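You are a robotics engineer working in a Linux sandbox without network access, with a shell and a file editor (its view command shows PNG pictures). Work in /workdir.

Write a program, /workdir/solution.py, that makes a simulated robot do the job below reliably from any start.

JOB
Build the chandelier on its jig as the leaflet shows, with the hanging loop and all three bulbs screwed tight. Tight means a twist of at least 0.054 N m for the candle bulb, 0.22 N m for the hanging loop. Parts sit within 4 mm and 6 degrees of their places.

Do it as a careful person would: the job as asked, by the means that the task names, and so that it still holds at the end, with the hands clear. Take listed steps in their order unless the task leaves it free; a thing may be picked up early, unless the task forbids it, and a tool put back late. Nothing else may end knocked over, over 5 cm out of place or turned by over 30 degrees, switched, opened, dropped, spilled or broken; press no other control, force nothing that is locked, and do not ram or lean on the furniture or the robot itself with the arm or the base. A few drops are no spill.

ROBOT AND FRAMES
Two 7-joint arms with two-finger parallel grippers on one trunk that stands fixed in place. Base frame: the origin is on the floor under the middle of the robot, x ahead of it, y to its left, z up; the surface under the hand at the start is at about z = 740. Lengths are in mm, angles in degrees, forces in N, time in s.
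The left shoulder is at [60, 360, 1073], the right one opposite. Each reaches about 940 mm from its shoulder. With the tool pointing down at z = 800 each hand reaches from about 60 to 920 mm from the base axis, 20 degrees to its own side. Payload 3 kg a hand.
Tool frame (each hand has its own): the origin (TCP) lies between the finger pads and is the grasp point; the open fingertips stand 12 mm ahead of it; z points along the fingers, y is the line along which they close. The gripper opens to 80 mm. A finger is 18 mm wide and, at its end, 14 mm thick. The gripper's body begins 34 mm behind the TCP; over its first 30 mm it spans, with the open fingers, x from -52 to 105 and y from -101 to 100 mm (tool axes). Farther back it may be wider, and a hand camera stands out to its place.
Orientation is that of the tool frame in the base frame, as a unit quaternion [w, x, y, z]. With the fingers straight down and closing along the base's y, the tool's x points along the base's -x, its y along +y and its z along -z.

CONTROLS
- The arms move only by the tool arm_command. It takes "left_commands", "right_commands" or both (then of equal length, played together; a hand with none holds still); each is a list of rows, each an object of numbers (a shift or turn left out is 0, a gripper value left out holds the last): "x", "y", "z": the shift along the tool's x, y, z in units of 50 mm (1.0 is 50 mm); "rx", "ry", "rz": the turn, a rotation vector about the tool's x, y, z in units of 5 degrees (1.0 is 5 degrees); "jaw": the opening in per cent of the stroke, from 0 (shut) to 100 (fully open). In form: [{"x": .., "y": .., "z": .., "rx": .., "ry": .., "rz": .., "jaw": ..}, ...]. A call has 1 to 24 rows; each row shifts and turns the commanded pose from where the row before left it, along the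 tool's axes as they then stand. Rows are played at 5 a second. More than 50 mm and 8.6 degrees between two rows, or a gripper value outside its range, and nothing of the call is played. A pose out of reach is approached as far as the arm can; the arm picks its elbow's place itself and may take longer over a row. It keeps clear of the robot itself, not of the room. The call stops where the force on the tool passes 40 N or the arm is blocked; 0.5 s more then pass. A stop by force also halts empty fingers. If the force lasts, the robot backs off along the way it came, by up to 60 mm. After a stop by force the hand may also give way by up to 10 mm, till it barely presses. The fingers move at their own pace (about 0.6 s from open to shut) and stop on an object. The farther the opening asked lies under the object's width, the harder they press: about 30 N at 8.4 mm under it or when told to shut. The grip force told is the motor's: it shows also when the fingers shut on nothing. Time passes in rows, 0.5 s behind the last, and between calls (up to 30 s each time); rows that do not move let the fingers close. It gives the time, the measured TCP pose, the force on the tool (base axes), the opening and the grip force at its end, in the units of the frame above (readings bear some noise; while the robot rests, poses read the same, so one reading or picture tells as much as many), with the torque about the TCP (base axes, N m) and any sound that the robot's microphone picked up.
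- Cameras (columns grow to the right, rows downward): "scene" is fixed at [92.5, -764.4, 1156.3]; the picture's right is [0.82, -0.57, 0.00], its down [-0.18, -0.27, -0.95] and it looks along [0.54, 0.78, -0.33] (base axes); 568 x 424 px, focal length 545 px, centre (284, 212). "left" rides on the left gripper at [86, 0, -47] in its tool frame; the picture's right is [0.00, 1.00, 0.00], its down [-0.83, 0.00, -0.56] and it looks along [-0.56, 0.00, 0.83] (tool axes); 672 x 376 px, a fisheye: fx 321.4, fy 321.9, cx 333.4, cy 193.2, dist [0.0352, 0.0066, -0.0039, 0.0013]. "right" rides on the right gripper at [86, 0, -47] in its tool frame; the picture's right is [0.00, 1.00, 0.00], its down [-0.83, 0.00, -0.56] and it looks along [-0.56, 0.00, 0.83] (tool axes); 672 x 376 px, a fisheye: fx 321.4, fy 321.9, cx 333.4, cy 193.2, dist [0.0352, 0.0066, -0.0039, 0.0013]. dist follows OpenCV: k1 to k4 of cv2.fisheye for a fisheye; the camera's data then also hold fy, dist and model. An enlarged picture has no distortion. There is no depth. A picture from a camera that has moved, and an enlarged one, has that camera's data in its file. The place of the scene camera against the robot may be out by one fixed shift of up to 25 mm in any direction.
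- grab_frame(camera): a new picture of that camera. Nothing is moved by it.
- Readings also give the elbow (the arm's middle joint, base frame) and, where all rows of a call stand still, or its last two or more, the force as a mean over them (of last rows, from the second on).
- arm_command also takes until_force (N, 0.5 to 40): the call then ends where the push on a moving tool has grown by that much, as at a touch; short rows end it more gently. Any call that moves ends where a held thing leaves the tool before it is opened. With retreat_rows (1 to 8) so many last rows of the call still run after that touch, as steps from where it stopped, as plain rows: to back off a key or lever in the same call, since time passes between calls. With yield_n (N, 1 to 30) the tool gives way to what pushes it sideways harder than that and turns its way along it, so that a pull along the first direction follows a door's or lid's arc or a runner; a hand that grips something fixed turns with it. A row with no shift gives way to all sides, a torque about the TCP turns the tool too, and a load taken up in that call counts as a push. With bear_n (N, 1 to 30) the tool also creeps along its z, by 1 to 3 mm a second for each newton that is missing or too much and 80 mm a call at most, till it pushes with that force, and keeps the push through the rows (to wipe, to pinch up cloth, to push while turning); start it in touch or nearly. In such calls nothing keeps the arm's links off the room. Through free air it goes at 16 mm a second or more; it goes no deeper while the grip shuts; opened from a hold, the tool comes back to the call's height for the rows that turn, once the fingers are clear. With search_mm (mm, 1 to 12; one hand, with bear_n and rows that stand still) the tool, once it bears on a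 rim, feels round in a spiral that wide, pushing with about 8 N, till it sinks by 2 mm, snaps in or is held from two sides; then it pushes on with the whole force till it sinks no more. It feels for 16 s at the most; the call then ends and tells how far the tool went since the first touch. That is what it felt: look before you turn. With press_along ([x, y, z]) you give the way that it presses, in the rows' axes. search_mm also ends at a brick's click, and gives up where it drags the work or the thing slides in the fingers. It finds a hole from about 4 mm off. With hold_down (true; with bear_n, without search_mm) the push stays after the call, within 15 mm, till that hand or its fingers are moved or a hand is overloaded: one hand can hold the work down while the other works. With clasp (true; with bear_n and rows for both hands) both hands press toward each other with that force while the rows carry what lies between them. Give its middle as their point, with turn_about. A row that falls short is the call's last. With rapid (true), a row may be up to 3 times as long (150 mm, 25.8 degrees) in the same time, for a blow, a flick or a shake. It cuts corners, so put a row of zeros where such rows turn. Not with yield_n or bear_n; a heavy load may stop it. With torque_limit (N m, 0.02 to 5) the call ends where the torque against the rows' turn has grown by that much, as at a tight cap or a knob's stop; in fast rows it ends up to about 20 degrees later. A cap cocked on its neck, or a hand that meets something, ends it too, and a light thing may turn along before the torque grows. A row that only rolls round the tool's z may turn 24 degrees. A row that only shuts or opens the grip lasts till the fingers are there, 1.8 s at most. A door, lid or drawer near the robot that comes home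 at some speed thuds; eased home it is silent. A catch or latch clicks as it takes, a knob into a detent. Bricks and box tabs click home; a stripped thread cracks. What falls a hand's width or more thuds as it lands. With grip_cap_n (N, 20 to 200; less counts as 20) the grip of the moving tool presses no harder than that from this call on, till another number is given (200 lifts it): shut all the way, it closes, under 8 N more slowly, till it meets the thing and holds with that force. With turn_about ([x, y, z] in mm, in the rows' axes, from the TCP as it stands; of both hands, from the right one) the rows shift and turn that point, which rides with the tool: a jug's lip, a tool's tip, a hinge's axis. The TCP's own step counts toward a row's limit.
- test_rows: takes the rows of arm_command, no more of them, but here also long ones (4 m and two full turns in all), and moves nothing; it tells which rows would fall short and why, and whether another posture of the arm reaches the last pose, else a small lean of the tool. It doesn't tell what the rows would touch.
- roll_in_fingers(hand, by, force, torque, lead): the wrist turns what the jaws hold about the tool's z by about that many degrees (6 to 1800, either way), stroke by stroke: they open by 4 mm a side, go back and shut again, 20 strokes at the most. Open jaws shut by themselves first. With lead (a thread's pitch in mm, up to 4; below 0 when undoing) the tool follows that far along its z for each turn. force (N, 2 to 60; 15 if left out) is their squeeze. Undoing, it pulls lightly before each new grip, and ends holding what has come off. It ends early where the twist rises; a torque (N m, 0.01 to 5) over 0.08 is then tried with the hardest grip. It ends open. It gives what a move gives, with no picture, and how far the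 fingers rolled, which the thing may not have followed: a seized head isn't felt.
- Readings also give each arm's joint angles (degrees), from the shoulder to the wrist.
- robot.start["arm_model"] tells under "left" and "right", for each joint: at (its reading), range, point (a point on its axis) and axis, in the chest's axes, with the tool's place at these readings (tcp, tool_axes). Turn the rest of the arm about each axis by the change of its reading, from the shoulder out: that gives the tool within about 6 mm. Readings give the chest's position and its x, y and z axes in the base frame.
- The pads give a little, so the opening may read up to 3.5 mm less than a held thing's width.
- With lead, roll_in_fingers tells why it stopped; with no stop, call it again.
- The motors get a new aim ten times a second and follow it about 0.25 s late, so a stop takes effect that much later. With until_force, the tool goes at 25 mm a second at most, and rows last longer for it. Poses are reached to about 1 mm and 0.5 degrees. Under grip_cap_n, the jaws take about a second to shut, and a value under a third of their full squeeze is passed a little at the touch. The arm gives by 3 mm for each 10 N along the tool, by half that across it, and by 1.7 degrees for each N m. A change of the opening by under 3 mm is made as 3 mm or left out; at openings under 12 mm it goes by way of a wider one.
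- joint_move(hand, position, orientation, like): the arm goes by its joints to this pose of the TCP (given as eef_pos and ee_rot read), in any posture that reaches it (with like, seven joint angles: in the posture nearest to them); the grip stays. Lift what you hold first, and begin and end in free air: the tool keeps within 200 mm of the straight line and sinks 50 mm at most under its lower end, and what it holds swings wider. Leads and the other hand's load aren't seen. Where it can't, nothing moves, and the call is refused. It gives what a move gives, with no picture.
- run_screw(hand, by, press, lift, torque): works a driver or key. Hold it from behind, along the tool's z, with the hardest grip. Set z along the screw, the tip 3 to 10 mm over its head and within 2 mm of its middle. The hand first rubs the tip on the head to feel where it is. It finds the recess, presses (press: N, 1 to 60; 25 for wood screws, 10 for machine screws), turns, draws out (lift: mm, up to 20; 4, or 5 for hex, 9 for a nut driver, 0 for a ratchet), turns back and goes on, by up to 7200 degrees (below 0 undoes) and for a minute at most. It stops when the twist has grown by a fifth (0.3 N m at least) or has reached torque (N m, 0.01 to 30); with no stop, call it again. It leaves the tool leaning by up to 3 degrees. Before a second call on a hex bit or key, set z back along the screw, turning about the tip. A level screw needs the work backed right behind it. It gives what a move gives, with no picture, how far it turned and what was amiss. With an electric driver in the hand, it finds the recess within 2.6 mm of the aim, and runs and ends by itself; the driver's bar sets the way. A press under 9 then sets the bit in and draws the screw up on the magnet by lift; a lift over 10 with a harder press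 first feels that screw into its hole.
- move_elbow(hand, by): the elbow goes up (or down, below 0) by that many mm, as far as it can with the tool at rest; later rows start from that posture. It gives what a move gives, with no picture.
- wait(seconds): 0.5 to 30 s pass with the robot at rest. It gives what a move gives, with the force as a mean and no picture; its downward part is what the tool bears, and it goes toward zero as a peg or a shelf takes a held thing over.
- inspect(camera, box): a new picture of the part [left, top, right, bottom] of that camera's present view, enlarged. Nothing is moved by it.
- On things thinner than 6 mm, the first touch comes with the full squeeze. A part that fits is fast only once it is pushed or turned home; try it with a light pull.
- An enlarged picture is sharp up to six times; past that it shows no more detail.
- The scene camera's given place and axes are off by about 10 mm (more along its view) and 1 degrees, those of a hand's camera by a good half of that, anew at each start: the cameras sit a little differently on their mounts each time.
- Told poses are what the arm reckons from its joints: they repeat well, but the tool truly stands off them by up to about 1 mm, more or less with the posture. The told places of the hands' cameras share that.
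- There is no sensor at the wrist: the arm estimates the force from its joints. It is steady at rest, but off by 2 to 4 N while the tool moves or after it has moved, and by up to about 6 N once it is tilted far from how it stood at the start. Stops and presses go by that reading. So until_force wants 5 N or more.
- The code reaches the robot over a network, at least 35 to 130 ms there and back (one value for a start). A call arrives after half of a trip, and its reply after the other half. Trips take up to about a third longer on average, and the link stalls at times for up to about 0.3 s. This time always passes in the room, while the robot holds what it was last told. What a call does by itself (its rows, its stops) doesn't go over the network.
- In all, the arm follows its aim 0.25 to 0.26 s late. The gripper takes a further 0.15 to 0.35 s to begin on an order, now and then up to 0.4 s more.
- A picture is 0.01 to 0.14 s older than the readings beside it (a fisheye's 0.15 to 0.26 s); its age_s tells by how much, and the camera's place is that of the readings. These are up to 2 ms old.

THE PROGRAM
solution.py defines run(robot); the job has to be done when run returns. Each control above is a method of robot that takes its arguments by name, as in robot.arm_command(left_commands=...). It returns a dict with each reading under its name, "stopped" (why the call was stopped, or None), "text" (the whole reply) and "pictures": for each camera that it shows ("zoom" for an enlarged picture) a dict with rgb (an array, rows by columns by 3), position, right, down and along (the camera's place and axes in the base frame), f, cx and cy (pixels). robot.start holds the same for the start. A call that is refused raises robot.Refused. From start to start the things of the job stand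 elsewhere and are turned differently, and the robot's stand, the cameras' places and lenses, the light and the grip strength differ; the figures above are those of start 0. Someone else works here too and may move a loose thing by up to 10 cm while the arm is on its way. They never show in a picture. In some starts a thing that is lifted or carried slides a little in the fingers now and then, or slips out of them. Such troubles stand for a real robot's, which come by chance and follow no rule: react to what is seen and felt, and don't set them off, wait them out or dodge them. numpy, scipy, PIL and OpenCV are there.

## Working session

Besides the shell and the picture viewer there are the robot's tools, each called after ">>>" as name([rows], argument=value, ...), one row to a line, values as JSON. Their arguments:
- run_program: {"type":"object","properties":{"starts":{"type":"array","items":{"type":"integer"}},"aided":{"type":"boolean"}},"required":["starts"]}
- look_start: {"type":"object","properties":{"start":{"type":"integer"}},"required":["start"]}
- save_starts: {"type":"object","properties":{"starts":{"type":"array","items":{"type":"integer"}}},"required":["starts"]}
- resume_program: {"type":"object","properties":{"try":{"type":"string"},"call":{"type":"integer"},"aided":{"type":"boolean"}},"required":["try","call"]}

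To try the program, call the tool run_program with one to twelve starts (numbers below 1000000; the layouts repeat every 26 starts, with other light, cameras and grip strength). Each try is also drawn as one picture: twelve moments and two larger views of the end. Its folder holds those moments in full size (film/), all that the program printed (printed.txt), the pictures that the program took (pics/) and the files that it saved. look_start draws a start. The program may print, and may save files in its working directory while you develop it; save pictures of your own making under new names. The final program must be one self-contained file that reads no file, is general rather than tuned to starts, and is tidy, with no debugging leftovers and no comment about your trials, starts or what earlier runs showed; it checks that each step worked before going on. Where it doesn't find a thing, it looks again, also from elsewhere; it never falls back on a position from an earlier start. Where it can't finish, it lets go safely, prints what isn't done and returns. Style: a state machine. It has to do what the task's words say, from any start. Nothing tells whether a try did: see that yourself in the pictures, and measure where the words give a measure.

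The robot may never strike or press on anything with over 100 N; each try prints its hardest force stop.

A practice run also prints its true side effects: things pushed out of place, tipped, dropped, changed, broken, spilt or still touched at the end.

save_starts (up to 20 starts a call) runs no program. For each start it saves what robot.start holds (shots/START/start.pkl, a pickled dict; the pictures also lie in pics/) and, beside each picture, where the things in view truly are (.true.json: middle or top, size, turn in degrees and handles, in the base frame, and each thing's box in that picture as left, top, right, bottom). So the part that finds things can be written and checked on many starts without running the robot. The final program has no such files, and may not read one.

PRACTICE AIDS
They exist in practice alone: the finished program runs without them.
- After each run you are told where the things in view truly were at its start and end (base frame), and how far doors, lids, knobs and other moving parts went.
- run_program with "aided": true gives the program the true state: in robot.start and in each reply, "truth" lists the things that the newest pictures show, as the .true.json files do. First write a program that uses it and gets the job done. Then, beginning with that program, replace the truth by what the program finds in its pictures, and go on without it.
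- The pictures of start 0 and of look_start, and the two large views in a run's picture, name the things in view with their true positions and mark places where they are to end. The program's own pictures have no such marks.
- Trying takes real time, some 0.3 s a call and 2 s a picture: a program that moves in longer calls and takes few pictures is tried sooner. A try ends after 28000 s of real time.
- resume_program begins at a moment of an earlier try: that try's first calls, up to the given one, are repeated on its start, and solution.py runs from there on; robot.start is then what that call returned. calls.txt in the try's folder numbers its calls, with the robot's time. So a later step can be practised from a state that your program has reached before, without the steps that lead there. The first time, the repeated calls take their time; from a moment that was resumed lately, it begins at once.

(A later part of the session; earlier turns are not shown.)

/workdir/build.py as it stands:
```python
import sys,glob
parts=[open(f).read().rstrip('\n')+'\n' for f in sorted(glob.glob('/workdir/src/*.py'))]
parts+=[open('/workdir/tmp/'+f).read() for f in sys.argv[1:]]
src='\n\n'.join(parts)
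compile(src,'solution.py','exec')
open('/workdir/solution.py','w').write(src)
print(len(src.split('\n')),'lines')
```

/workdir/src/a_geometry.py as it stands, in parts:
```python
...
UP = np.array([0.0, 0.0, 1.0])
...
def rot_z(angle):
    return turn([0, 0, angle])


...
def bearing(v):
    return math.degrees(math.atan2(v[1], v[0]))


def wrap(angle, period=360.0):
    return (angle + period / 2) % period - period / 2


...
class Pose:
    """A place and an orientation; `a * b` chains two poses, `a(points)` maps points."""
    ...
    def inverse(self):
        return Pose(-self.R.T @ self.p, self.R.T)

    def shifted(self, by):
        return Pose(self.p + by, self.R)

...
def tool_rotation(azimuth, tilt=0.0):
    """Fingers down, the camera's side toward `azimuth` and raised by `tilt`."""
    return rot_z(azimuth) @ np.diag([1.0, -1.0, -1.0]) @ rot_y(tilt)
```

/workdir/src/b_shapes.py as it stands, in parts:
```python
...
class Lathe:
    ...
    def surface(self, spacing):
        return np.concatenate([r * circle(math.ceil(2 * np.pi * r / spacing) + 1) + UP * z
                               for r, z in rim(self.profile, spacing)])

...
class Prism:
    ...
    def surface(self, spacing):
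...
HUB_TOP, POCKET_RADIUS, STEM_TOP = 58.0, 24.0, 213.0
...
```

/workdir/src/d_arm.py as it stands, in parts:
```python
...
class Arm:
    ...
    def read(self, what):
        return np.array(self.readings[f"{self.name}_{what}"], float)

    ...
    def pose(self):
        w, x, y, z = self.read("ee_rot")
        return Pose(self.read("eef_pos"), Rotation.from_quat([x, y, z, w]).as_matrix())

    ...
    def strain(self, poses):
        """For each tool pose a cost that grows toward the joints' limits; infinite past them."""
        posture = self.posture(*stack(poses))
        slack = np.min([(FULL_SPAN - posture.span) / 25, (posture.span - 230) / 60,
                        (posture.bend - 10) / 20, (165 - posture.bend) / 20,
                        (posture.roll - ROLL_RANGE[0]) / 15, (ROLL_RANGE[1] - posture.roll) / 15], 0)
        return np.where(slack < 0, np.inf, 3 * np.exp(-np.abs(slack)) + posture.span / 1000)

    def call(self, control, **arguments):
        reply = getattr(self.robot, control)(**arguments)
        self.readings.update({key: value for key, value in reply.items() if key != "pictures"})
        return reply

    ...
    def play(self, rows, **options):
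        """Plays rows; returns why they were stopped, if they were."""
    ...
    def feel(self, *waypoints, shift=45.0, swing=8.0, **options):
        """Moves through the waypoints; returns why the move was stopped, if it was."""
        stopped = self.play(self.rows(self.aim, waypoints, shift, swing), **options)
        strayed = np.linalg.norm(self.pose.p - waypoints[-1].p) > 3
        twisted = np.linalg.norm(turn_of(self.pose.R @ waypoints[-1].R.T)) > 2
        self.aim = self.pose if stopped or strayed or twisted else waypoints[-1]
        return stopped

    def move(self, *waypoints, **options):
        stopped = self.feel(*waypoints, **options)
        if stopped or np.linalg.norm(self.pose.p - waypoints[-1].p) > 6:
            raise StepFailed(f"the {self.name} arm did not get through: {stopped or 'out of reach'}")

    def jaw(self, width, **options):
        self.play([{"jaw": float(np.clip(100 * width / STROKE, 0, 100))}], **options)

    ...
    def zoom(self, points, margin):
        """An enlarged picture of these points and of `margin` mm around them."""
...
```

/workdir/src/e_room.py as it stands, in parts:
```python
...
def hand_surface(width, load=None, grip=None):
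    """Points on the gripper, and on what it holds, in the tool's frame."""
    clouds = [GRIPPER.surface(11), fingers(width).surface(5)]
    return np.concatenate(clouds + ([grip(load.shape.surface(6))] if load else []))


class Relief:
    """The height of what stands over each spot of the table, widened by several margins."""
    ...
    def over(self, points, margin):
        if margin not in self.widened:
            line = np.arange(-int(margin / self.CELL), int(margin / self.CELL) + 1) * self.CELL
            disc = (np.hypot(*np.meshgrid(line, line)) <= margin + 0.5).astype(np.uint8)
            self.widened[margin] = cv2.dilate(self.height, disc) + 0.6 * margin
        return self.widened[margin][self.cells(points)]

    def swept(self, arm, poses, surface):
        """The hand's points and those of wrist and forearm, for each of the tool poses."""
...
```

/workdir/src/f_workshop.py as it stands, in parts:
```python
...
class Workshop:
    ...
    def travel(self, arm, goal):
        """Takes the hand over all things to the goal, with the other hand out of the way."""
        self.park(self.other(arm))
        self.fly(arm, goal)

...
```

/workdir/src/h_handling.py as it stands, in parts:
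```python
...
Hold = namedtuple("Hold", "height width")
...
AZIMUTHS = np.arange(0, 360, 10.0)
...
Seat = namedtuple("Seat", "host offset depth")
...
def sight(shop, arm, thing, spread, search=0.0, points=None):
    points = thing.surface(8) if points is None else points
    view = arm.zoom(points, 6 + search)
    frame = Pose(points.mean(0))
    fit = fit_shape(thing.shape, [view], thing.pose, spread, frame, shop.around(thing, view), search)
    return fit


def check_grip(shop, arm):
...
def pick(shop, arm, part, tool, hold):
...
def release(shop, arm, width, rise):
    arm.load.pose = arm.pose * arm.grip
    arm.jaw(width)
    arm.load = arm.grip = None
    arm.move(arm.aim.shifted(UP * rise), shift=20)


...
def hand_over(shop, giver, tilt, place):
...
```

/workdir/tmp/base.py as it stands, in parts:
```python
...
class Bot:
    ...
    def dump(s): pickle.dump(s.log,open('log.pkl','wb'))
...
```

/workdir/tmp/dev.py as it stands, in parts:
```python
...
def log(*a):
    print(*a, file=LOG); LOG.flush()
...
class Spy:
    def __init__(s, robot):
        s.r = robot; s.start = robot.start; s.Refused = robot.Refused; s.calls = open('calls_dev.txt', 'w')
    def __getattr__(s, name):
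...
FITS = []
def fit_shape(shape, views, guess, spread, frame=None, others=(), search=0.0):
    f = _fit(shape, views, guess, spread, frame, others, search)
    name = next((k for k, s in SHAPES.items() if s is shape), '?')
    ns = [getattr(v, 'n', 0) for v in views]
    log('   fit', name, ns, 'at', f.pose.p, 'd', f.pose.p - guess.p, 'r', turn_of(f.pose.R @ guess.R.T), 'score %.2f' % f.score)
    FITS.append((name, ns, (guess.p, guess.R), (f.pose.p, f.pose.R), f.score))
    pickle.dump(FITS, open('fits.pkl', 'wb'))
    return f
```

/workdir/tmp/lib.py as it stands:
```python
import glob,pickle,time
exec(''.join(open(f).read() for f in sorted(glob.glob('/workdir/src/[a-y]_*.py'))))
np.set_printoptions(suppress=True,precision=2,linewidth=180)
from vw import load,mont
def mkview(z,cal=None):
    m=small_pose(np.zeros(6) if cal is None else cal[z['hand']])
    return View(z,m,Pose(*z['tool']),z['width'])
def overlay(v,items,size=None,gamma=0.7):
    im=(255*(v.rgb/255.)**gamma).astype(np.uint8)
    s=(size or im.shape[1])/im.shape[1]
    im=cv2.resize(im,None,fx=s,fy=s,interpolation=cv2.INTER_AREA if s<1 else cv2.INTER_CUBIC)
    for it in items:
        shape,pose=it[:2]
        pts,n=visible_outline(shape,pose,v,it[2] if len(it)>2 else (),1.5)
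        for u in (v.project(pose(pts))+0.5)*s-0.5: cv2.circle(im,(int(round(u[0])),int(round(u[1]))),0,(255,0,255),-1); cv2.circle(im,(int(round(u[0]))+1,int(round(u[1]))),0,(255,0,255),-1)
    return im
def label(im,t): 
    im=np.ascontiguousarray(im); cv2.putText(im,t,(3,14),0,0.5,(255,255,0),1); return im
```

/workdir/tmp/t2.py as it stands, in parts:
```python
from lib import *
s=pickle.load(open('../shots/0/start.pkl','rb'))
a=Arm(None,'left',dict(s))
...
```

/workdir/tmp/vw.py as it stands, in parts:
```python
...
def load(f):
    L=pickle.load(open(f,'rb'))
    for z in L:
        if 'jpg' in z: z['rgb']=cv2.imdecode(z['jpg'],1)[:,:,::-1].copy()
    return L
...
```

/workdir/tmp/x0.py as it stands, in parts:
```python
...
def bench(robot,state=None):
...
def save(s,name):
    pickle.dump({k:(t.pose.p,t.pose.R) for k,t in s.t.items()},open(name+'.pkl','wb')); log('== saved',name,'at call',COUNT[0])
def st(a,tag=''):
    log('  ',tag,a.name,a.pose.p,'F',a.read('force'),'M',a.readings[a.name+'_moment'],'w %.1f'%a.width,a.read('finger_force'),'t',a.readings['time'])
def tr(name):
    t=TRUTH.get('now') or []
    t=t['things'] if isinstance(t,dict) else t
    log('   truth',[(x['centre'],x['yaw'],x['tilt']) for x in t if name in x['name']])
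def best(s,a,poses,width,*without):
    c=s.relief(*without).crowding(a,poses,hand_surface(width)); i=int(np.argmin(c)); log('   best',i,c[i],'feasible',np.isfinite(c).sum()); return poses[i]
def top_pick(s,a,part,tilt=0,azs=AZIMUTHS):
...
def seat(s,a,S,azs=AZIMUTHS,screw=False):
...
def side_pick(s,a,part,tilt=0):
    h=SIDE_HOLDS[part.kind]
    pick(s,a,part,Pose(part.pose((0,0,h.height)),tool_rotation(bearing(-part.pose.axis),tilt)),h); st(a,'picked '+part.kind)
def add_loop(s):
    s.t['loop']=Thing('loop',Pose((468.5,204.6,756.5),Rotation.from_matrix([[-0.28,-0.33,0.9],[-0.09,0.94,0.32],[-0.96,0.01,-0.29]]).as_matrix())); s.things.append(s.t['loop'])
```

```bash
cd /workdir/runs/017_start0; cat dev.txt | cut -c1-200
```

```text
   fit arm [1] at [566.3 398.4 782.8] d [-0.  -0.2 -0. ] r [-0.3 -0.3  0.3] score 0.65
   place 0 1.2276241976522166 drop 0.0
   fit arm [5] at [495.8 -57.  807.2] d [-0.6  0.2 -0.1] r [-0.2  0.1  0. ] score 0.56
   truth [([638.0, 49.0, 818.0], 0.0, 1), ([521.0, 117.0, 818.0], 120.0, 1), ([521.0, -15.0, 862.0], -120.0, 0)]
   fit hub [6] at [558.   49.3 739.4] d [ 0.  -0.7 -0.1] r [ 0.1  0.1 -0.2] score 0.70
   err [-0.1 -0.3  0.1]
   in left [496.7 -57.2 864.9] F [-0.9  2.3 -1.8] M [-0.13, -0.14, 0.12] w 17.4 30.2 t 162.2
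   left 1.4201677365882688 True
   fit arm [14] at [495.7 -58.  762.1] d [ 0.1 -0.1 -0.2] r [ 0.5 -0.7 -0. ] score 0.49
   truth [([638.0, 49.0, 818.0], 0.0, 1), ([521.0, 117.0, 818.0], 120.0, 1), ([521.0, -17.0, 818.0], -120.0, 1)]
== saved b at call 14
   best 11 0.7517708860376096 feasible 36
   fit cover [21] at [ 676.5 -363.6  738.2] d [ 0.5 -0.6 -1.3] r [-0.  0.  0.] score 0.77
   picked cover right [ 676.7 -363.4  805.7] F [-1.8  2.1 -1.2] M [-0.07, -0.16, -0.05] w 23.1 29.9 t 182.9
   fit cover [26] at [ 676.4 -363.7  771.8] d [-0.3  0.2  0.1] r [-0.1  0.   0.1] score 0.77
   place 4 4.506598367098274 drop 18.703739995080127
   fit cover [29] at [558.1  49.5 996.8] d [ 0.2 -0.5 -0. ] r [-0. -0.  0.] score 0.77
   truth [([558.0, 50.0, 1014.0], -139.0, 0)]
   fit hub [30] at [559.4  48.9 739.4] d [ 1.3 -0.4  0. ] r [-0.  -0.1  0. ] score 0.10
   err [-0.1  1.   0.5]
   in right [558.5  50.8 864.3] F [ 3.3 -2.6  2.4] M [0.04, -0.26, -0.07] w 23.1 30.0 t 204.7
   left 19.93223774656974 False
   fit cover [40] at [558.8  49.8 810.4] d [-0.6  1.  -0. ] r [0.3 0.1 0. ] score 0.76
   truth [([559.0, 50.0, 827.0], -138.0, 0)]
== saved c at call 40
   best 2 4.604365991299176 feasible 20
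   fit column [45] at [ 373.5 -183.6  738.1] d [-0.5 -0.6 -1.4] r [0. 0. 0.] score 0.82
   picked column right [ 373.5 -183.7  844. ] F [-0.1  1.7 -1. ] M [-0.03, -0.02, -0.06] w 21.1 30.2 t 224.0
   fit column [50] at [ 373.3 -183.4  772.5] d [-0.6 -0.1  0.3] r [0.6 0.3 0. ] score 0.77
   place 34 2.643024522667874 drop 8.292836753527354
   fit column [53] at [559.1  48.7 977.8] d [ 0.3 -0.2  0.1] r [-0.1  0.2 -0. ] score 0.70
   truth [([560.0, 49.0, 1017.0], -40.0, 0)]
   fit hub [54] at [559.3  49.8 739.2] d [-0.1  0.9 -0.2] r [-0.1  0.1  0. ] score 0.71
   err [-0.1  0.1  0.1]
   in right [559.2  49.6 918.8] F [-0.3  2.8 -0.7] M [0.13, 0.1, 0.12] w 21.1 29.6 t 242.2
   left 7.249330513257746 False
   fit column [63] at [560.1  49.5 840. ] d [ 0.6 -0.3 -0.2] r [ 0.2 -0.5  0. ] score 0.78
   truth [([560.0, 50.0, 880.0], -41.0, 0)]
== saved d at call 63
   best 30 1.6763329279462758 feasible 10
   fit collar [67] at [613.3 -80.6 738.4] d [-0.7 -0.6 -1.1] r [-0. -0.  0.] score 0.74
   picked collar right [613.  -81.4 787.2] F [-0.3  0.6 -1.4] M [-0.01, -0.06, 0.12] w 35.1 30.1 t 255.9
   fit collar [72] at [612.1 -81.2 772.9] d [-0.6 -0.3 -0.1] r [0.1 0.5 0. ] score 0.68
   place 21 1.4662038694289325 drop 0.0
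   fit collar [76] at [559.9  47.5 976.5] d [ 0.1 -0.9 -0.2] r [ 0.2  0.2 -0. ] score 0.71
   truth [([559.0, 48.0, 990.0], -64.0, 1)]
   fit hub [77] at [558.7  49.8 739.1] d [-0.6  0.  -0.1] r [-0.1 -0.   0. ] score 0.72
   err [-0.5 -0.1 -0.1]
   in right [558.6  50.6 929.8] F [0.8 0.9 1.8] M [-0.07, -0.11, 0.09] w 35.1 29.9 t 270.8
   left 0.2529357807154611 True
   fit collar [85] at [559.4  50.  914.7] d [ 0.4 -0.  -0.4] r [-0. -0.  0.] score 0.75
   truth [([559.0, 51.0, 929.0], -64.0, 0)]
== saved e at call 85
Traceback (most recent call last):
  File "solution.py", line 1075, in run
    try: experiment(robot)
         ~~~~~~~~~~^^^^^^^
  File "solution.py", line 1092, in experiment
    side_pick(s,L,t['loop']); check_grip(s,L); save(s,'f')
    ~~~~~~~~~^^^^^^^^^^^^^^^
  File "solution.py", line 1079, in side_pick
    pick(s,a,part,Pose(part.pose((0,0,h.height)),tool_rotation(bearing(-part.pose.axis),tilt)),h); st(a,'picked '+part.kind)
    ~~~~^^^^^^^^^^^^^^^^^^^^^^^^^^^^^^^^^^^^^^^^^^^^^^^^^^^^^^^^^^^^^^^^^^^^^^^^^^^^^^^^^^^^^^^^^
  File "solution.py", line 873, in pick
    shop.travel(arm, tool.shifted(UP * above))
    ~~~~~~~~~~~^^^^^^^^^^^^^^^^^^^^^^^^^^^^^^^
  File "solution.py", line 800, in travel
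    self.fly(arm, goal)
    ~~~~~~~~^^^^^^^^^^^
  File "solution.py", line 808, in fly
    return arm.move(*way, goal)
           ~~~~~~~~^^^^^^^^^^^^
  File "solution.py", line 633, in move
    raise StepFailed(f"the {self.name} arm did not get through: {stopped or 'out of reach'}")
<run_path>.StepFailed: the left arm did not get through: stopped in row 19 (left hand): the force on the tool passed its limit at 74 N (the readings are from after the stop); the commanded pose is now
```

```bash
cd /workdir; cat > tmp/x2.py <<'E'
def experiment(robot):
    s=bench(robot,'017_start0/e.pkl'); L,R=s.arms; t=s.t; hub=s.hub; lp=t['loop']
    h=Hold(25,52)
    pick(s,L,lp,best(s,L,[Pose(lp.pose((0,0,25)),tool_rotation(bearing(lp.pose.axis)+d)) for d in (90,-90)],66,lp),h); st(L,'lengthwise')
    z=L.aim.p[2]-35
    tool=Pose((380,300,z),rot_z(-60)@L.aim.R); s.travel(L,tool.shifted(UP*8)); L.feel(tool.shifted(-UP*3),shift=2,until_force=5); release(s,L,70,40)
    side_pick(s,L,lp); check_grip(s,L); save(s,'f')
    hand_over(s,L,0,(340,30,960)); st(R,'taken'); check_grip(s,R); save(s,'g')
    seat(s,R,Seat(hub,Pose((0,0,200)),STEM_TOP-200),screw=True); save(s,'h')
E
python3 build.py dev.py x0.py x2.py
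```

```text
1093 lines
```

>>> resume_program(try="017_start0", call=184)

```text
start 0: the program ran to its end; ended at 283 s after 6 calls; force stops 1, the hardest at 40 N; side effects: lamp arm1 is still touched; picture: runs/018_start0/film.png
truly, at the start (base frame, mm): chandelier arm middle [617.0, 260.0, 803.0], turned -180.0 degrees; brass cup middle [712.0, 140.0, 747.0], turned 62.0 degrees; candle sleeve middle [559.0, 208.0, 765.0], turned 173.0 degrees; glass shade middle [758.0, 26.0, 795.0], turned 4.0 degrees; chandelier arm middle [617.0, 330.0, 803.0], turned -180.0 degrees; brass cup middle [594.0, 505.0, 747.0], turned -76.0 degrees; candle sleeve middle [411.0, -19.0, 765.0], turned 6.0 degrees; glass shade middle [484.0, -97.0, 795.0], turned -119.0 degrees; chandelier arm middle [617.0, 400.0, 803.0], turned -180.0 degrees; brass cup middle [416.0, 482.0, 747.0], turned 149.0 degrees; candle sleeve middle [477.0, 330.0, 765.0], turned 36.0 degrees; glass shade middle [450.0, -208.0, 795.0], turned 84.0 degrees; hub cover middle [676.0, -363.0, 755.0], turned -179.0 degrees; stem column middle [374.0, -183.0, 777.0], turned -20.0 degrees; brass collar middle [614.0, -80.0, 752.0], turned 87.0 degrees; candle bulb middle [419.0, 96.0, 756.0], turned -26.0 degrees
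truly, at the end (base frame, mm): chandelier arm middle [637.0, 51.0, 819.0], turned 0.0 degrees; brass cup middle [712.0, 140.0, 747.0], turned 62.0 degrees; candle sleeve middle [559.0, 208.0, 765.0], turned 173.0 degrees; glass shade middle [758.0, 26.0, 795.0], turned 4.0 degrees; chandelier arm middle [521.0, 118.0, 816.0], turned 120.0 degrees; brass cup middle [594.0, 505.0, 747.0], turned -76.0 degrees; candle sleeve middle [411.0, -19.0, 765.0], turned 6.0 degrees; glass shade middle [401.0, -400.0, 795.0], turned 71.0 degrees; chandelier arm middle [521.0, -17.0, 819.0], turned -120.0 degrees; brass cup middle [416.0, 482.0, 747.0], turned 149.0 degrees; candle sleeve middle [477.0, 330.0, 765.0], turned 36.0 degrees; glass shade middle [450.0, -208.0, 795.0], turned 84.0 degrees; hub cover middle [559.0, 51.0, 828.0], turned -139.0 degrees; stem column middle [374.0, -183.0, 777.0], turned -20.0 degrees; brass collar middle [614.0, -80.0, 752.0], turned 87.0 degrees; candle bulb middle [419.0, 96.0, 756.0], turned -26.0 degrees
EXC
```

```bash
cd /workdir/runs/018_start0; cat dev.txt | cut -c1-200
```

```text
   best 0 inf feasible 0
Traceback (most recent call last):
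  File "solution.py", line 1075, in run
    try: experiment(robot)
         ~~~~~~~~~~^^^^^^^
  File "solution.py", line 1087, in experiment
    pick(s,L,lp,best(s,L,[Pose(lp.pose((0,0,25)),tool_rotation(bearing(lp.pose.axis)+d)) for d in (90,-90)],66,lp),h); st(L,'lengthwise')
    ~~~~^^^^^^^^^^^^^^^^^^^^^^^^^^^^^^^^^^^^^^^^^^^^^^^^^^^^^^^^^^^^^^^^^^^^^^^^^^^^^^^^^^^^^^^^^^^^^^^^^^^^^^^^^^^^^
  File "solution.py", line 873, in pick
    shop.travel(arm, tool.shifted(UP * above))
    ~~~~~~~~~~~^^^^^^^^^^^^^^^^^^^^^^^^^^^^^^^
  File "solution.py", line 800, in travel
    self.fly(arm, goal)
    ~~~~~~~~^^^^^^^^^^^
  File "solution.py", line 808, in fly
    return arm.move(*way, goal)
           ~~~~~~~~^^^^^^^^^^^^
  File "solution.py", line 633, in move
    raise StepFailed(f"the {self.name} arm did not get through: {stopped or 'out of reach'}")
<run_path>.StepFailed: the left arm did not get through: stopped in row 18 (left hand): the force on the tool passed its limit at 40 N (the readings are from after the stop); the commanded pose is now
```

```bash
cd /workdir; sed -i "s/log('   best',i,c\[i\],'feasible',np.isfinite(c).sum()); return poses\[i\]/log('   best',i,c[i],'feasible',np.isfinite(c).sum()); assert np.isfinite(c[i]); return poses[i]/" tmp/x0.py
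sed -i "s/pick(s,a,part,Pose(part.pose((0,0,h.height)),tool_rotation(bearing(-part.pose.axis),tilt)),h)/pick(s,a,part,best(s,a,[Pose(np.maximum(part.pose((0,0,h.height)),(0,-999,753.5)),tool_rotation(bearing(-part.pose.axis),tilt))],opening_for(h),part),h)/" tmp/x0.py
cat > tmp/x2.py <<'E'
def twist(a,deg,pitch,swing=8,**k):
    n=math.ceil(abs(deg)/swing)
    rows=[dict(rz=deg/n/5,z=pitch*deg/360/n/50)]*n
    r=a.play(rows,**k); a.aim=a.pose if r else a.aim*Pose((0,0,pitch*deg/360),rot_z(deg)); return r
def ss(a,tag): log('  ',tag,'z %.1f az %.0f'%(a.pose.p[2],bearing(a.pose.R[:,0])),'F',a.read('force'),'Mz',a.read('moment')[2].item(),'w %.1f'%a.width)
def explore(s,a,pitch,limit,strokes,opening,name):
    r=a.feel(a.aim.shifted(-UP*22),shift=1.5,until_force=5); ss(a,'touch %s'%bool(r)); a.zoom(a.load.surface(8),15); tr(name)
    a.feel(a.aim.shifted(-UP*1.0)); ss(a,'press')
    for k in range(strokes):
        done=0
        for j in range(2):
            r=twist(a,90,pitch,6,torque_limit=limit); ss(a,'turn %d %s'%(k,(r or '')[:90])); 
            if r: break
        if r:
            for j in range(4):
                twist(a,2,0); ss(a,'more')
            break
        if k==0:
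            a.feel(a.aim.shifted(UP*2.5)); ss(a,'pull'); a.feel(a.aim.shifted(-UP*2.5)); ss(a,'back')
        a.jaw(opening); ss(a,'open'); a.zoom(a.load.surface(8),15); tr(name)
        twist(a,-180,0,23); a.jaw(0); ss(a,'shut')
    a.zoom(a.load.surface(8),15); tr(name)
    release(s,a,opening,60); a.zoom(np.array([a.pose.p-UP*90]),40); tr(name)
def experiment(robot):
    s=bench(robot); L,R=s.arms; t=s.t; hub=s.hub; add_loop(s); lp=t['loop']
    side_pick(s,R,t['bulb0']); check_grip(s,R)
    hand_over(s,R,0,(340,60,960)); st(L,'taken'); check_grip(s,L); tr('bulb')
    az=lambda a,want:[z for z in AZIMUTHS if abs(wrap(bearing((Pose(R=rot_z(z))*a.grip.inverse()).R[:,0])-want))<=5.1]
    seat(s,L,Seat(t['arm0'],Pose((0,0,98),rot_z(180)),12),az(L,250),screw=True); save(s,'a')
    explore(s,L,2.5,0.08,10,48,'bulb'); save(s,'b')
    side_pick(s,L,lp); check_grip(s,L); 
    hand_over(s,L,0,(340,30,960)); st(R,'taken'); check_grip(s,R)
    seat(s,R,Seat(hub,Pose((0,0,200)),STEM_TOP-200),az(R,350),screw=True); save(s,'c')
    explore(s,R,1.5,0.25,3,50,'loop')
E
python3 build.py dev.py x0.py x2.py
```

```text
1118 lines
```

>>> run_program(starts=[0], aided=true)

```text
start 0: the program ran to its end; ended at 62 s after 45 calls; force stops 0; side effects: none; picture: runs/019_start0/film.png
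truly, at the start (base frame, mm): chandelier arm middle [617.0, 260.0, 803.0], turned -180.0 degrees; brass cup middle [712.0, 140.0, 747.0], turned 62.0 degrees; candle sleeve middle [559.0, 208.0, 765.0], turned 173.0 degrees; glass shade middle [758.0, 26.0, 795.0], turned 4.0 degrees; chandelier arm middle [617.0, 330.0, 803.0], turned -180.0 degrees; brass cup middle [594.0, 505.0, 747.0], turned -76.0 degrees; candle sleeve middle [411.0, -19.0, 765.0], turned 6.0 degrees; glass shade middle [484.0, -97.0, 795.0], turned -119.0 degrees; chandelier arm middle [617.0, 400.0, 803.0], turned -180.0 degrees; brass cup middle [416.0, 482.0, 747.0], turned 149.0 degrees; candle sleeve middle [477.0, 330.0, 765.0], turned 36.0 degrees; glass shade middle [450.0, -208.0, 795.0], turned 84.0 degrees; hub cover middle [676.0, -363.0, 755.0], turned -179.0 degrees; stem column middle [374.0, -183.0, 777.0], turned -20.0 degrees; brass collar middle [614.0, -80.0, 752.0], turned 87.0 degrees; candle bulb middle [419.0, 96.0, 756.0], turned -26.0 degrees
truly, at the end (base frame, mm): chandelier arm middle [617.0, 260.0, 803.0], turned 179.0 degrees; brass cup middle [712.0, 140.0, 747.0], turned 62.0 degrees; candle sleeve middle [559.0, 208.0, 765.0], turned 173.0 degrees; glass shade middle [758.0, 26.0, 795.0], turned 4.0 degrees; chandelier arm middle [617.0, 330.0, 803.0], turned -180.0 degrees; brass cup middle [594.0, 505.0, 747.0], turned -76.0 degrees; candle sleeve middle [411.0, -19.0, 765.0], turned 6.0 degrees; glass shade middle [484.0, -97.0, 795.0], turned -119.0 degrees; chandelier arm middle [617.0, 400.0, 803.0], turned -180.0 degrees; brass cup middle [416.0, 482.0, 747.0], turned 149.0 degrees; candle sleeve middle [477.0, 330.0, 765.0], turned 36.0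 degrees; glass shade middle [450.0, -208.0, 795.0], turned 84.0 degrees; hub cover middle [676.0, -363.0, 755.0], turned -179.0 degrees; stem column middle [374.0, -183.0, 777.0], turned -20.0 degrees; brass collar middle [614.0, -80.0, 752.0], turned 87.0 degrees; candle bulb middle [570.0, 261.0, 884.0], turned 53.0 degrees
EXC
```

```bash
cd /workdir/runs/019_start0; cat dev.txt | cut -c1-200
```

```text
   best 0 6.119352829788589 feasible 1
   fit bulb [6] at [404.5  65.8 756.2] d [-0.5 -1.5  0.2] r [-0.9  0.5  0.2] score 0.77
   picked bulb right [407.1  71.1 790.4] F [ 1.2  0.8 -1. ] M [-0.08, 0.03, 0.07] w 9.7 30.0 t 16.4
   fit bulb [11] at [404.5  65.2 790.1] d [-0.1 -0.7 -1.1] r [-1.   0.5  0. ] score 0.48
   fit bulb [16] at [338.1  57.1 956.7] d [-1.7  1.2  2. ] r [ 1.8 -0.7  0.7] score 0.46
   taken left [338.1  86.8 985.9] F [ 0.1  0.3 -2.1] M [-0.19, -0.04, 0.09] w 30.7 29.8 t 38.8
   fit bulb [23] at [336.6  56.9 956.1] d [-1.4  0.1 -0.2] r [ 0.   0.5 -0.5] score 0.49
   truth [([339.0, 79.0, 979.0], -36.0, 44)]
   fit bulb [24] at [336.6  57.1 955.9] d [-0.1  0.2 -0.1] r [ 0.3  0.1 -0.1] score 0.48
   place 0 1.2671037554701436 drop 0.0
   fit bulb [28] at [566.9 260.8 882.4] d [-2.2  0.2  0.3] r [0.1 0.5 0. ] score 0.52
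   truth [([568.0, 261.0, 914.0], 115.0, 0)]
   fit arm [29] at [569.5 260.9 747.5] d [1.5 0.9 0. ] r [ 0.  -0.2  0.2] score 0.46
   err [-0.5 -0.1 -0.1]
== saved a at call 33
   touch True z 893.9 az -109 F [-2.7  0.8  2.4] Mz 0.0 w 30.7
   truth [([570.0, 261.0, 884.0], 114.0, 0)]
   press z 893.8 az -109 F [-3.4  1.   4.7] Mz 0.01 w 30.7
   turn 0 stopped in row 11 (left hand): the torque grew by the amount asked; the commanded pose is  z 893.4 az -163 F [-1.8  0.8  0.3] Mz -0.1 w 30.7
   more z 893.4 az -165 F [-1.4  0.2  1.2] Mz -0.11 w 30.7
   more z 893.4 az -167 F [0.  0.4 1.1] Mz -0.08 w 30.7
   more z 893.4 az -169 F [-2.   0.8  1.5] Mz -0.09 w 30.7
   more z 893.4 az -171 F [-1.   1.5 -0.1] Mz 0.07 w 30.7
   truth [([570.0, 262.0, 884.0], 53.0, 0)]
   truth [([570.0, 261.0, 884.0], 53.0, 0)]
== saved b at call 45
   best 0 inf feasible 0
Traceback (most recent call last):
  File "solution.py", line 1075, in run
    try: experiment(robot)
         ~~~~~~~~~~^^^^^^^
  File "solution.py", line 1114, in experiment
    side_pick(s,L,lp); check_grip(s,L);
    ~~~~~~~~~^^^^^^^^
  File "solution.py", line 1079, in side_pick
    pick(s,a,part,best(s,a,[Pose(np.maximum(part.pose((0,0,h.height)),(0,-999,753.5)),tool_rotation(bearing(-part.pose.axis),tilt))],opening_for(h),part),h); st(a,'picked '+part.kind)
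                  ~~~~^^^^^^^^^^^^^^^^^^^^^^^^^^^^^^^^^^^^^^^^^^^^^^^^^^^^^^^^^^^^^^^^^^^^^^^^^^^^^^^^^^^^^^^^^^^^^^^^^^^^^^^^^^^^^^^^^^^^^^^^^^^^^^^^^^^
  File "solution.py", line 1042, in best
    c=s.relief(*without).crowding(a,poses,hand_surface(width)); i=int(np.argmin(c)); log('   best',i,c[i],'feasible',np.isfinite(c).sum()); assert np.isfinite(c[i]); return poses[i]
                                                                                                                                                   ~~~~~~~~~~~^^^^^^
AssertionError
```

```bash
cd /workdir; python3 - <<'E'
s=open('tmp/x2.py').read()
s=s[:s.index('def experiment')]+'''def roll(a,**k):
    r=a.call('roll_in_fingers',hand=a.name,**k); a.aim=a.pose; ss(a,'roll %s'%k); log('    ',r['time'],r['stopped'],'|',[l for l in r['text'].split('\\n') if not l.startswith(('left_','right_','time','chest'))])
'''
open('tmp/x4.py','w').write(s)
open('tmp/x2.py','w').write('''def experiment(robot):
    s=bench(robot,'019_start0/b.pkl'); L,R=s.arms; t=s.t; hub=s.hub; b=t['bulb0']; L.parked=False; R.parked=True
    b.pose=sight(s,L,b,[2,2,2,2,2,0],5).pose; tr('bulb')
    L.move(Pose(b.pose((0,0,42)),tool_rotation(180)),shift=15)
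    for k in range(3):
        roll(L,by=720,force=15,torque=0.07,lead=2.5); L.zoom(b.surface(8),15); tr('bulb')
    L.jaw(0); ss(L,'shut')
    for k in range(14):
        twist(L,3,0); ss(L,'more'); 
        if k%3==2: L.zoom(b.surface(8),15); tr('bulb')
    L.jaw(50)
''')
E
python3 build.py dev.py x0.py x4.py x2.py
```

```text
1122 lines
```

>>> resume_program(try="019_start0", call=45, aided=true)

```text
start 0: the program ran to its end; ended at 174 s after 28 calls; force stops 0; side effects: none; picture: runs/020_start0/film.png
truly, at the start (base frame, mm): chandelier arm middle [617.0, 260.0, 803.0], turned -180.0 degrees; brass cup middle [712.0, 140.0, 747.0], turned 62.0 degrees; candle sleeve middle [559.0, 208.0, 765.0], turned 173.0 degrees; glass shade middle [758.0, 26.0, 795.0], turned 4.0 degrees; chandelier arm middle [617.0, 330.0, 803.0], turned -180.0 degrees; brass cup middle [594.0, 505.0, 747.0], turned -76.0 degrees; candle sleeve middle [411.0, -19.0, 765.0], turned 6.0 degrees; glass shade middle [484.0, -97.0, 795.0], turned -119.0 degrees; chandelier arm middle [617.0, 400.0, 803.0], turned -180.0 degrees; brass cup middle [416.0, 482.0, 747.0], turned 149.0 degrees; candle sleeve middle [477.0, 330.0, 765.0], turned 36.0 degrees; glass shade middle [450.0, -208.0, 795.0], turned 84.0 degrees; hub cover middle [676.0, -363.0, 755.0], turned -179.0 degrees; stem column middle [374.0, -183.0, 777.0], turned -20.0 degrees; brass collar middle [614.0, -80.0, 752.0], turned 87.0 degrees; candle bulb middle [419.0, 96.0, 756.0], turned -26.0 degrees
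truly, at the end (base frame, mm): chandelier arm middle [617.0, 263.0, 803.0], turned 177.0 degrees; brass cup middle [712.0, 140.0, 747.0], turned 62.0 degrees; candle sleeve middle [559.0, 208.0, 765.0], turned 173.0 degrees; glass shade middle [758.0, 26.0, 795.0], turned 4.0 degrees; chandelier arm middle [617.0, 330.0, 803.0], turned -180.0 degrees; brass cup middle [594.0, 505.0, 747.0], turned -76.0 degrees; candle sleeve middle [411.0, -19.0, 765.0], turned 6.0 degrees; glass shade middle [484.0, -97.0, 795.0], turned -119.0 degrees; chandelier arm middle [617.0, 400.0, 803.0], turned -180.0 degrees; brass cup middle [416.0, 482.0, 747.0], turned 149.0 degrees; candle sleeve middle [477.0, 330.0, 765.0], turned 36.0 degrees; glass shade middle [450.0, -208.0, 795.0], turned 84.0 degrees; hub cover middle [676.0, -363.0, 755.0], turned -179.0 degrees; stem column middle [374.0, -183.0, 777.0], turned -20.0 degrees; brass collar middle [614.0, -80.0, 752.0], turned 87.0 degrees; candle bulb middle [570.0, 265.0, 877.0], turned 112.0 degrees
```

```bash
cd /workdir/runs/020_start0; cat dev.txt | cut -c1-500; grep roll calls_dev.txt | rev | cut -c1-10 | rev
```

```text
   fit bulb [1] at [567.1 261.1 852. ] d [-1.6 -0.7  0.4] r [ 0.   0.5 -0. ] score 0.77
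   truth [([570.0, 261.0, 884.0], 53.0, 0)]
   roll {'by': 720, 'force': 15, 'torque': 0.07, 'lead': 2.5} z 888.4 az -1 F [0.  0.9 1. ] Mz 0.02 w 48.3
     107.7 None | ['fingers rolled: 720.0', 'strokes: 5']
   truth [([570.0, 259.0, 879.0], 53.0, 0)]
   roll {'by': 720, 'force': 15, 'torque': 0.07, 'lead': 2.5} z 887.1 az 125 F [-1.1  1.  -0.6] Mz 0.07 w 48.7
     144.7 the twist at the wrist rose to the torque asked for | ['fingers rolled: 270.0', 'strokes: 4', 'stopped: the twist at the wrist rose to the torque asked for']
   truth [([569.0, 259.0, 876.0], 124.0, 3)]
   roll {'by': 720, 'force': 15, 'torque': 0.07, 'lead': 2.5} z 887.0 az 122 F [-1.4  0.5 -1.4] Mz -0.09 w 48.7
     157.8 the twist at the wrist rose to the torque asked for | ['fingers rolled: 2.0', 'strokes: 2', 'stopped: the twist at the wrist rose to the torque asked for']
   truth [([570.0, 253.0, 876.0], 121.0, 4)]
   shut z 886.9 az 122 F [-0.7  0.3 -0.6] Mz -0.11 w 31.5
   more z 886.7 az 119 F [ 0.1  1.5 -0.1] Mz -0.02 w 31.5
   more z 886.6 az 117 F [ 0.1  1.  -1.1] Mz -0.08 w 31.5
   more z 886.8 az 114 F [-1.5  3.8 -1.7] Mz 0.15 w 31.5
   truth [([570.0, 257.0, 877.0], 114.0, 3)]
   more z 887.0 az 111 F [-0.3  3.  -0.8] Mz 0.32 w 31.5
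   more z 886.5 az 108 F [0.  4.9 0.3] Mz 0.37 w 31.4
   more z 886.5 az 105 F [0.5 2.5 0.6] Mz 0.3 w 31.1
   truth [([570.0, 257.0, 876.0], 113.0, 4)]
   more z 886.4 az 102 F [ 0.4  2.3 -1. ] Mz 0.29 w 30.9
   more z 886.4 az 99 F [0.6 1.7 0. ] Mz 0.28 w 30.7
   more z 886.3 az 96 F [-0.5  3.4 -1.2] Mz 0.4 w 30.7
   truth [([569.0, 257.0, 876.0], 112.0, 4)]
   more z 886.4 az 94 F [ 0.5  2.9 -0.6] Mz 0.47 w 30.7
   more z 886.4 az 90 F [-0.6  2.3  0.3] Mz 0.54 w 30.8
   more z 886.6 az 87 F [-0.1  4.6  0.1] Mz 0.4 w 31.1
   truth [([569.0, 259.0, 876.0], 111.0, 4)]
   more z 886.6 az 84 F [1.3 2.1 1.4] Mz 0.53 w 31.2
   more z 886.7 az 81 F [ 1.9  3.2 -1.2] Mz 0.4 w 31.2
bash: rev: command not found
bash: rev: command not found
```

```bash
cd /workdir/tmp; cat > t4.py <<'E'
from lib import *
__name__='offline'
exec(open('dev.py').read().replace("open('calls_dev.txt', 'w')","None").replace("pickle.dump(FITS","0 and pickle.dump(FITS")); exec(open('x0.py').read())
class Fake: start=pickle.load(open('../shots/0/start.pkl','rb')); Refused=Exception
s=bench(Fake); add_loop(s); lp=s.t['loop']; L=s.arms[0]
tool=Pose(lp.pose((0,0,7)),tool_rotation(bearing(-lp.pose.axis))); print(tool.p,L.strain([tool]))
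for k,t in s.t.items():
    if t is lp: continue
    r=Relief(740,[t.surface(2.5)]); P=r.swept(L,[tool],hand_surface(43))[0]
    for m in r.MARGINS:
        bad=r.over(P,m)>=P[:,2]
        if bad.any(): print(k,m,tool.inverse()(P[bad])[:3]); break
E
python3 t4.py
```

```text
[474.8 206.8 754.5] [inf]
hub 22 [[ -21.  -103.   -34. ]
 [ -10.5 -103.   -34. ]
 [   0.  -103.   -34. ]]
sleeve0 14 [[-53. -19. -41.]]
sleeve2 14 [[-21.  103.  -34. ]
 [-25.5 103.  -42. ]]
```

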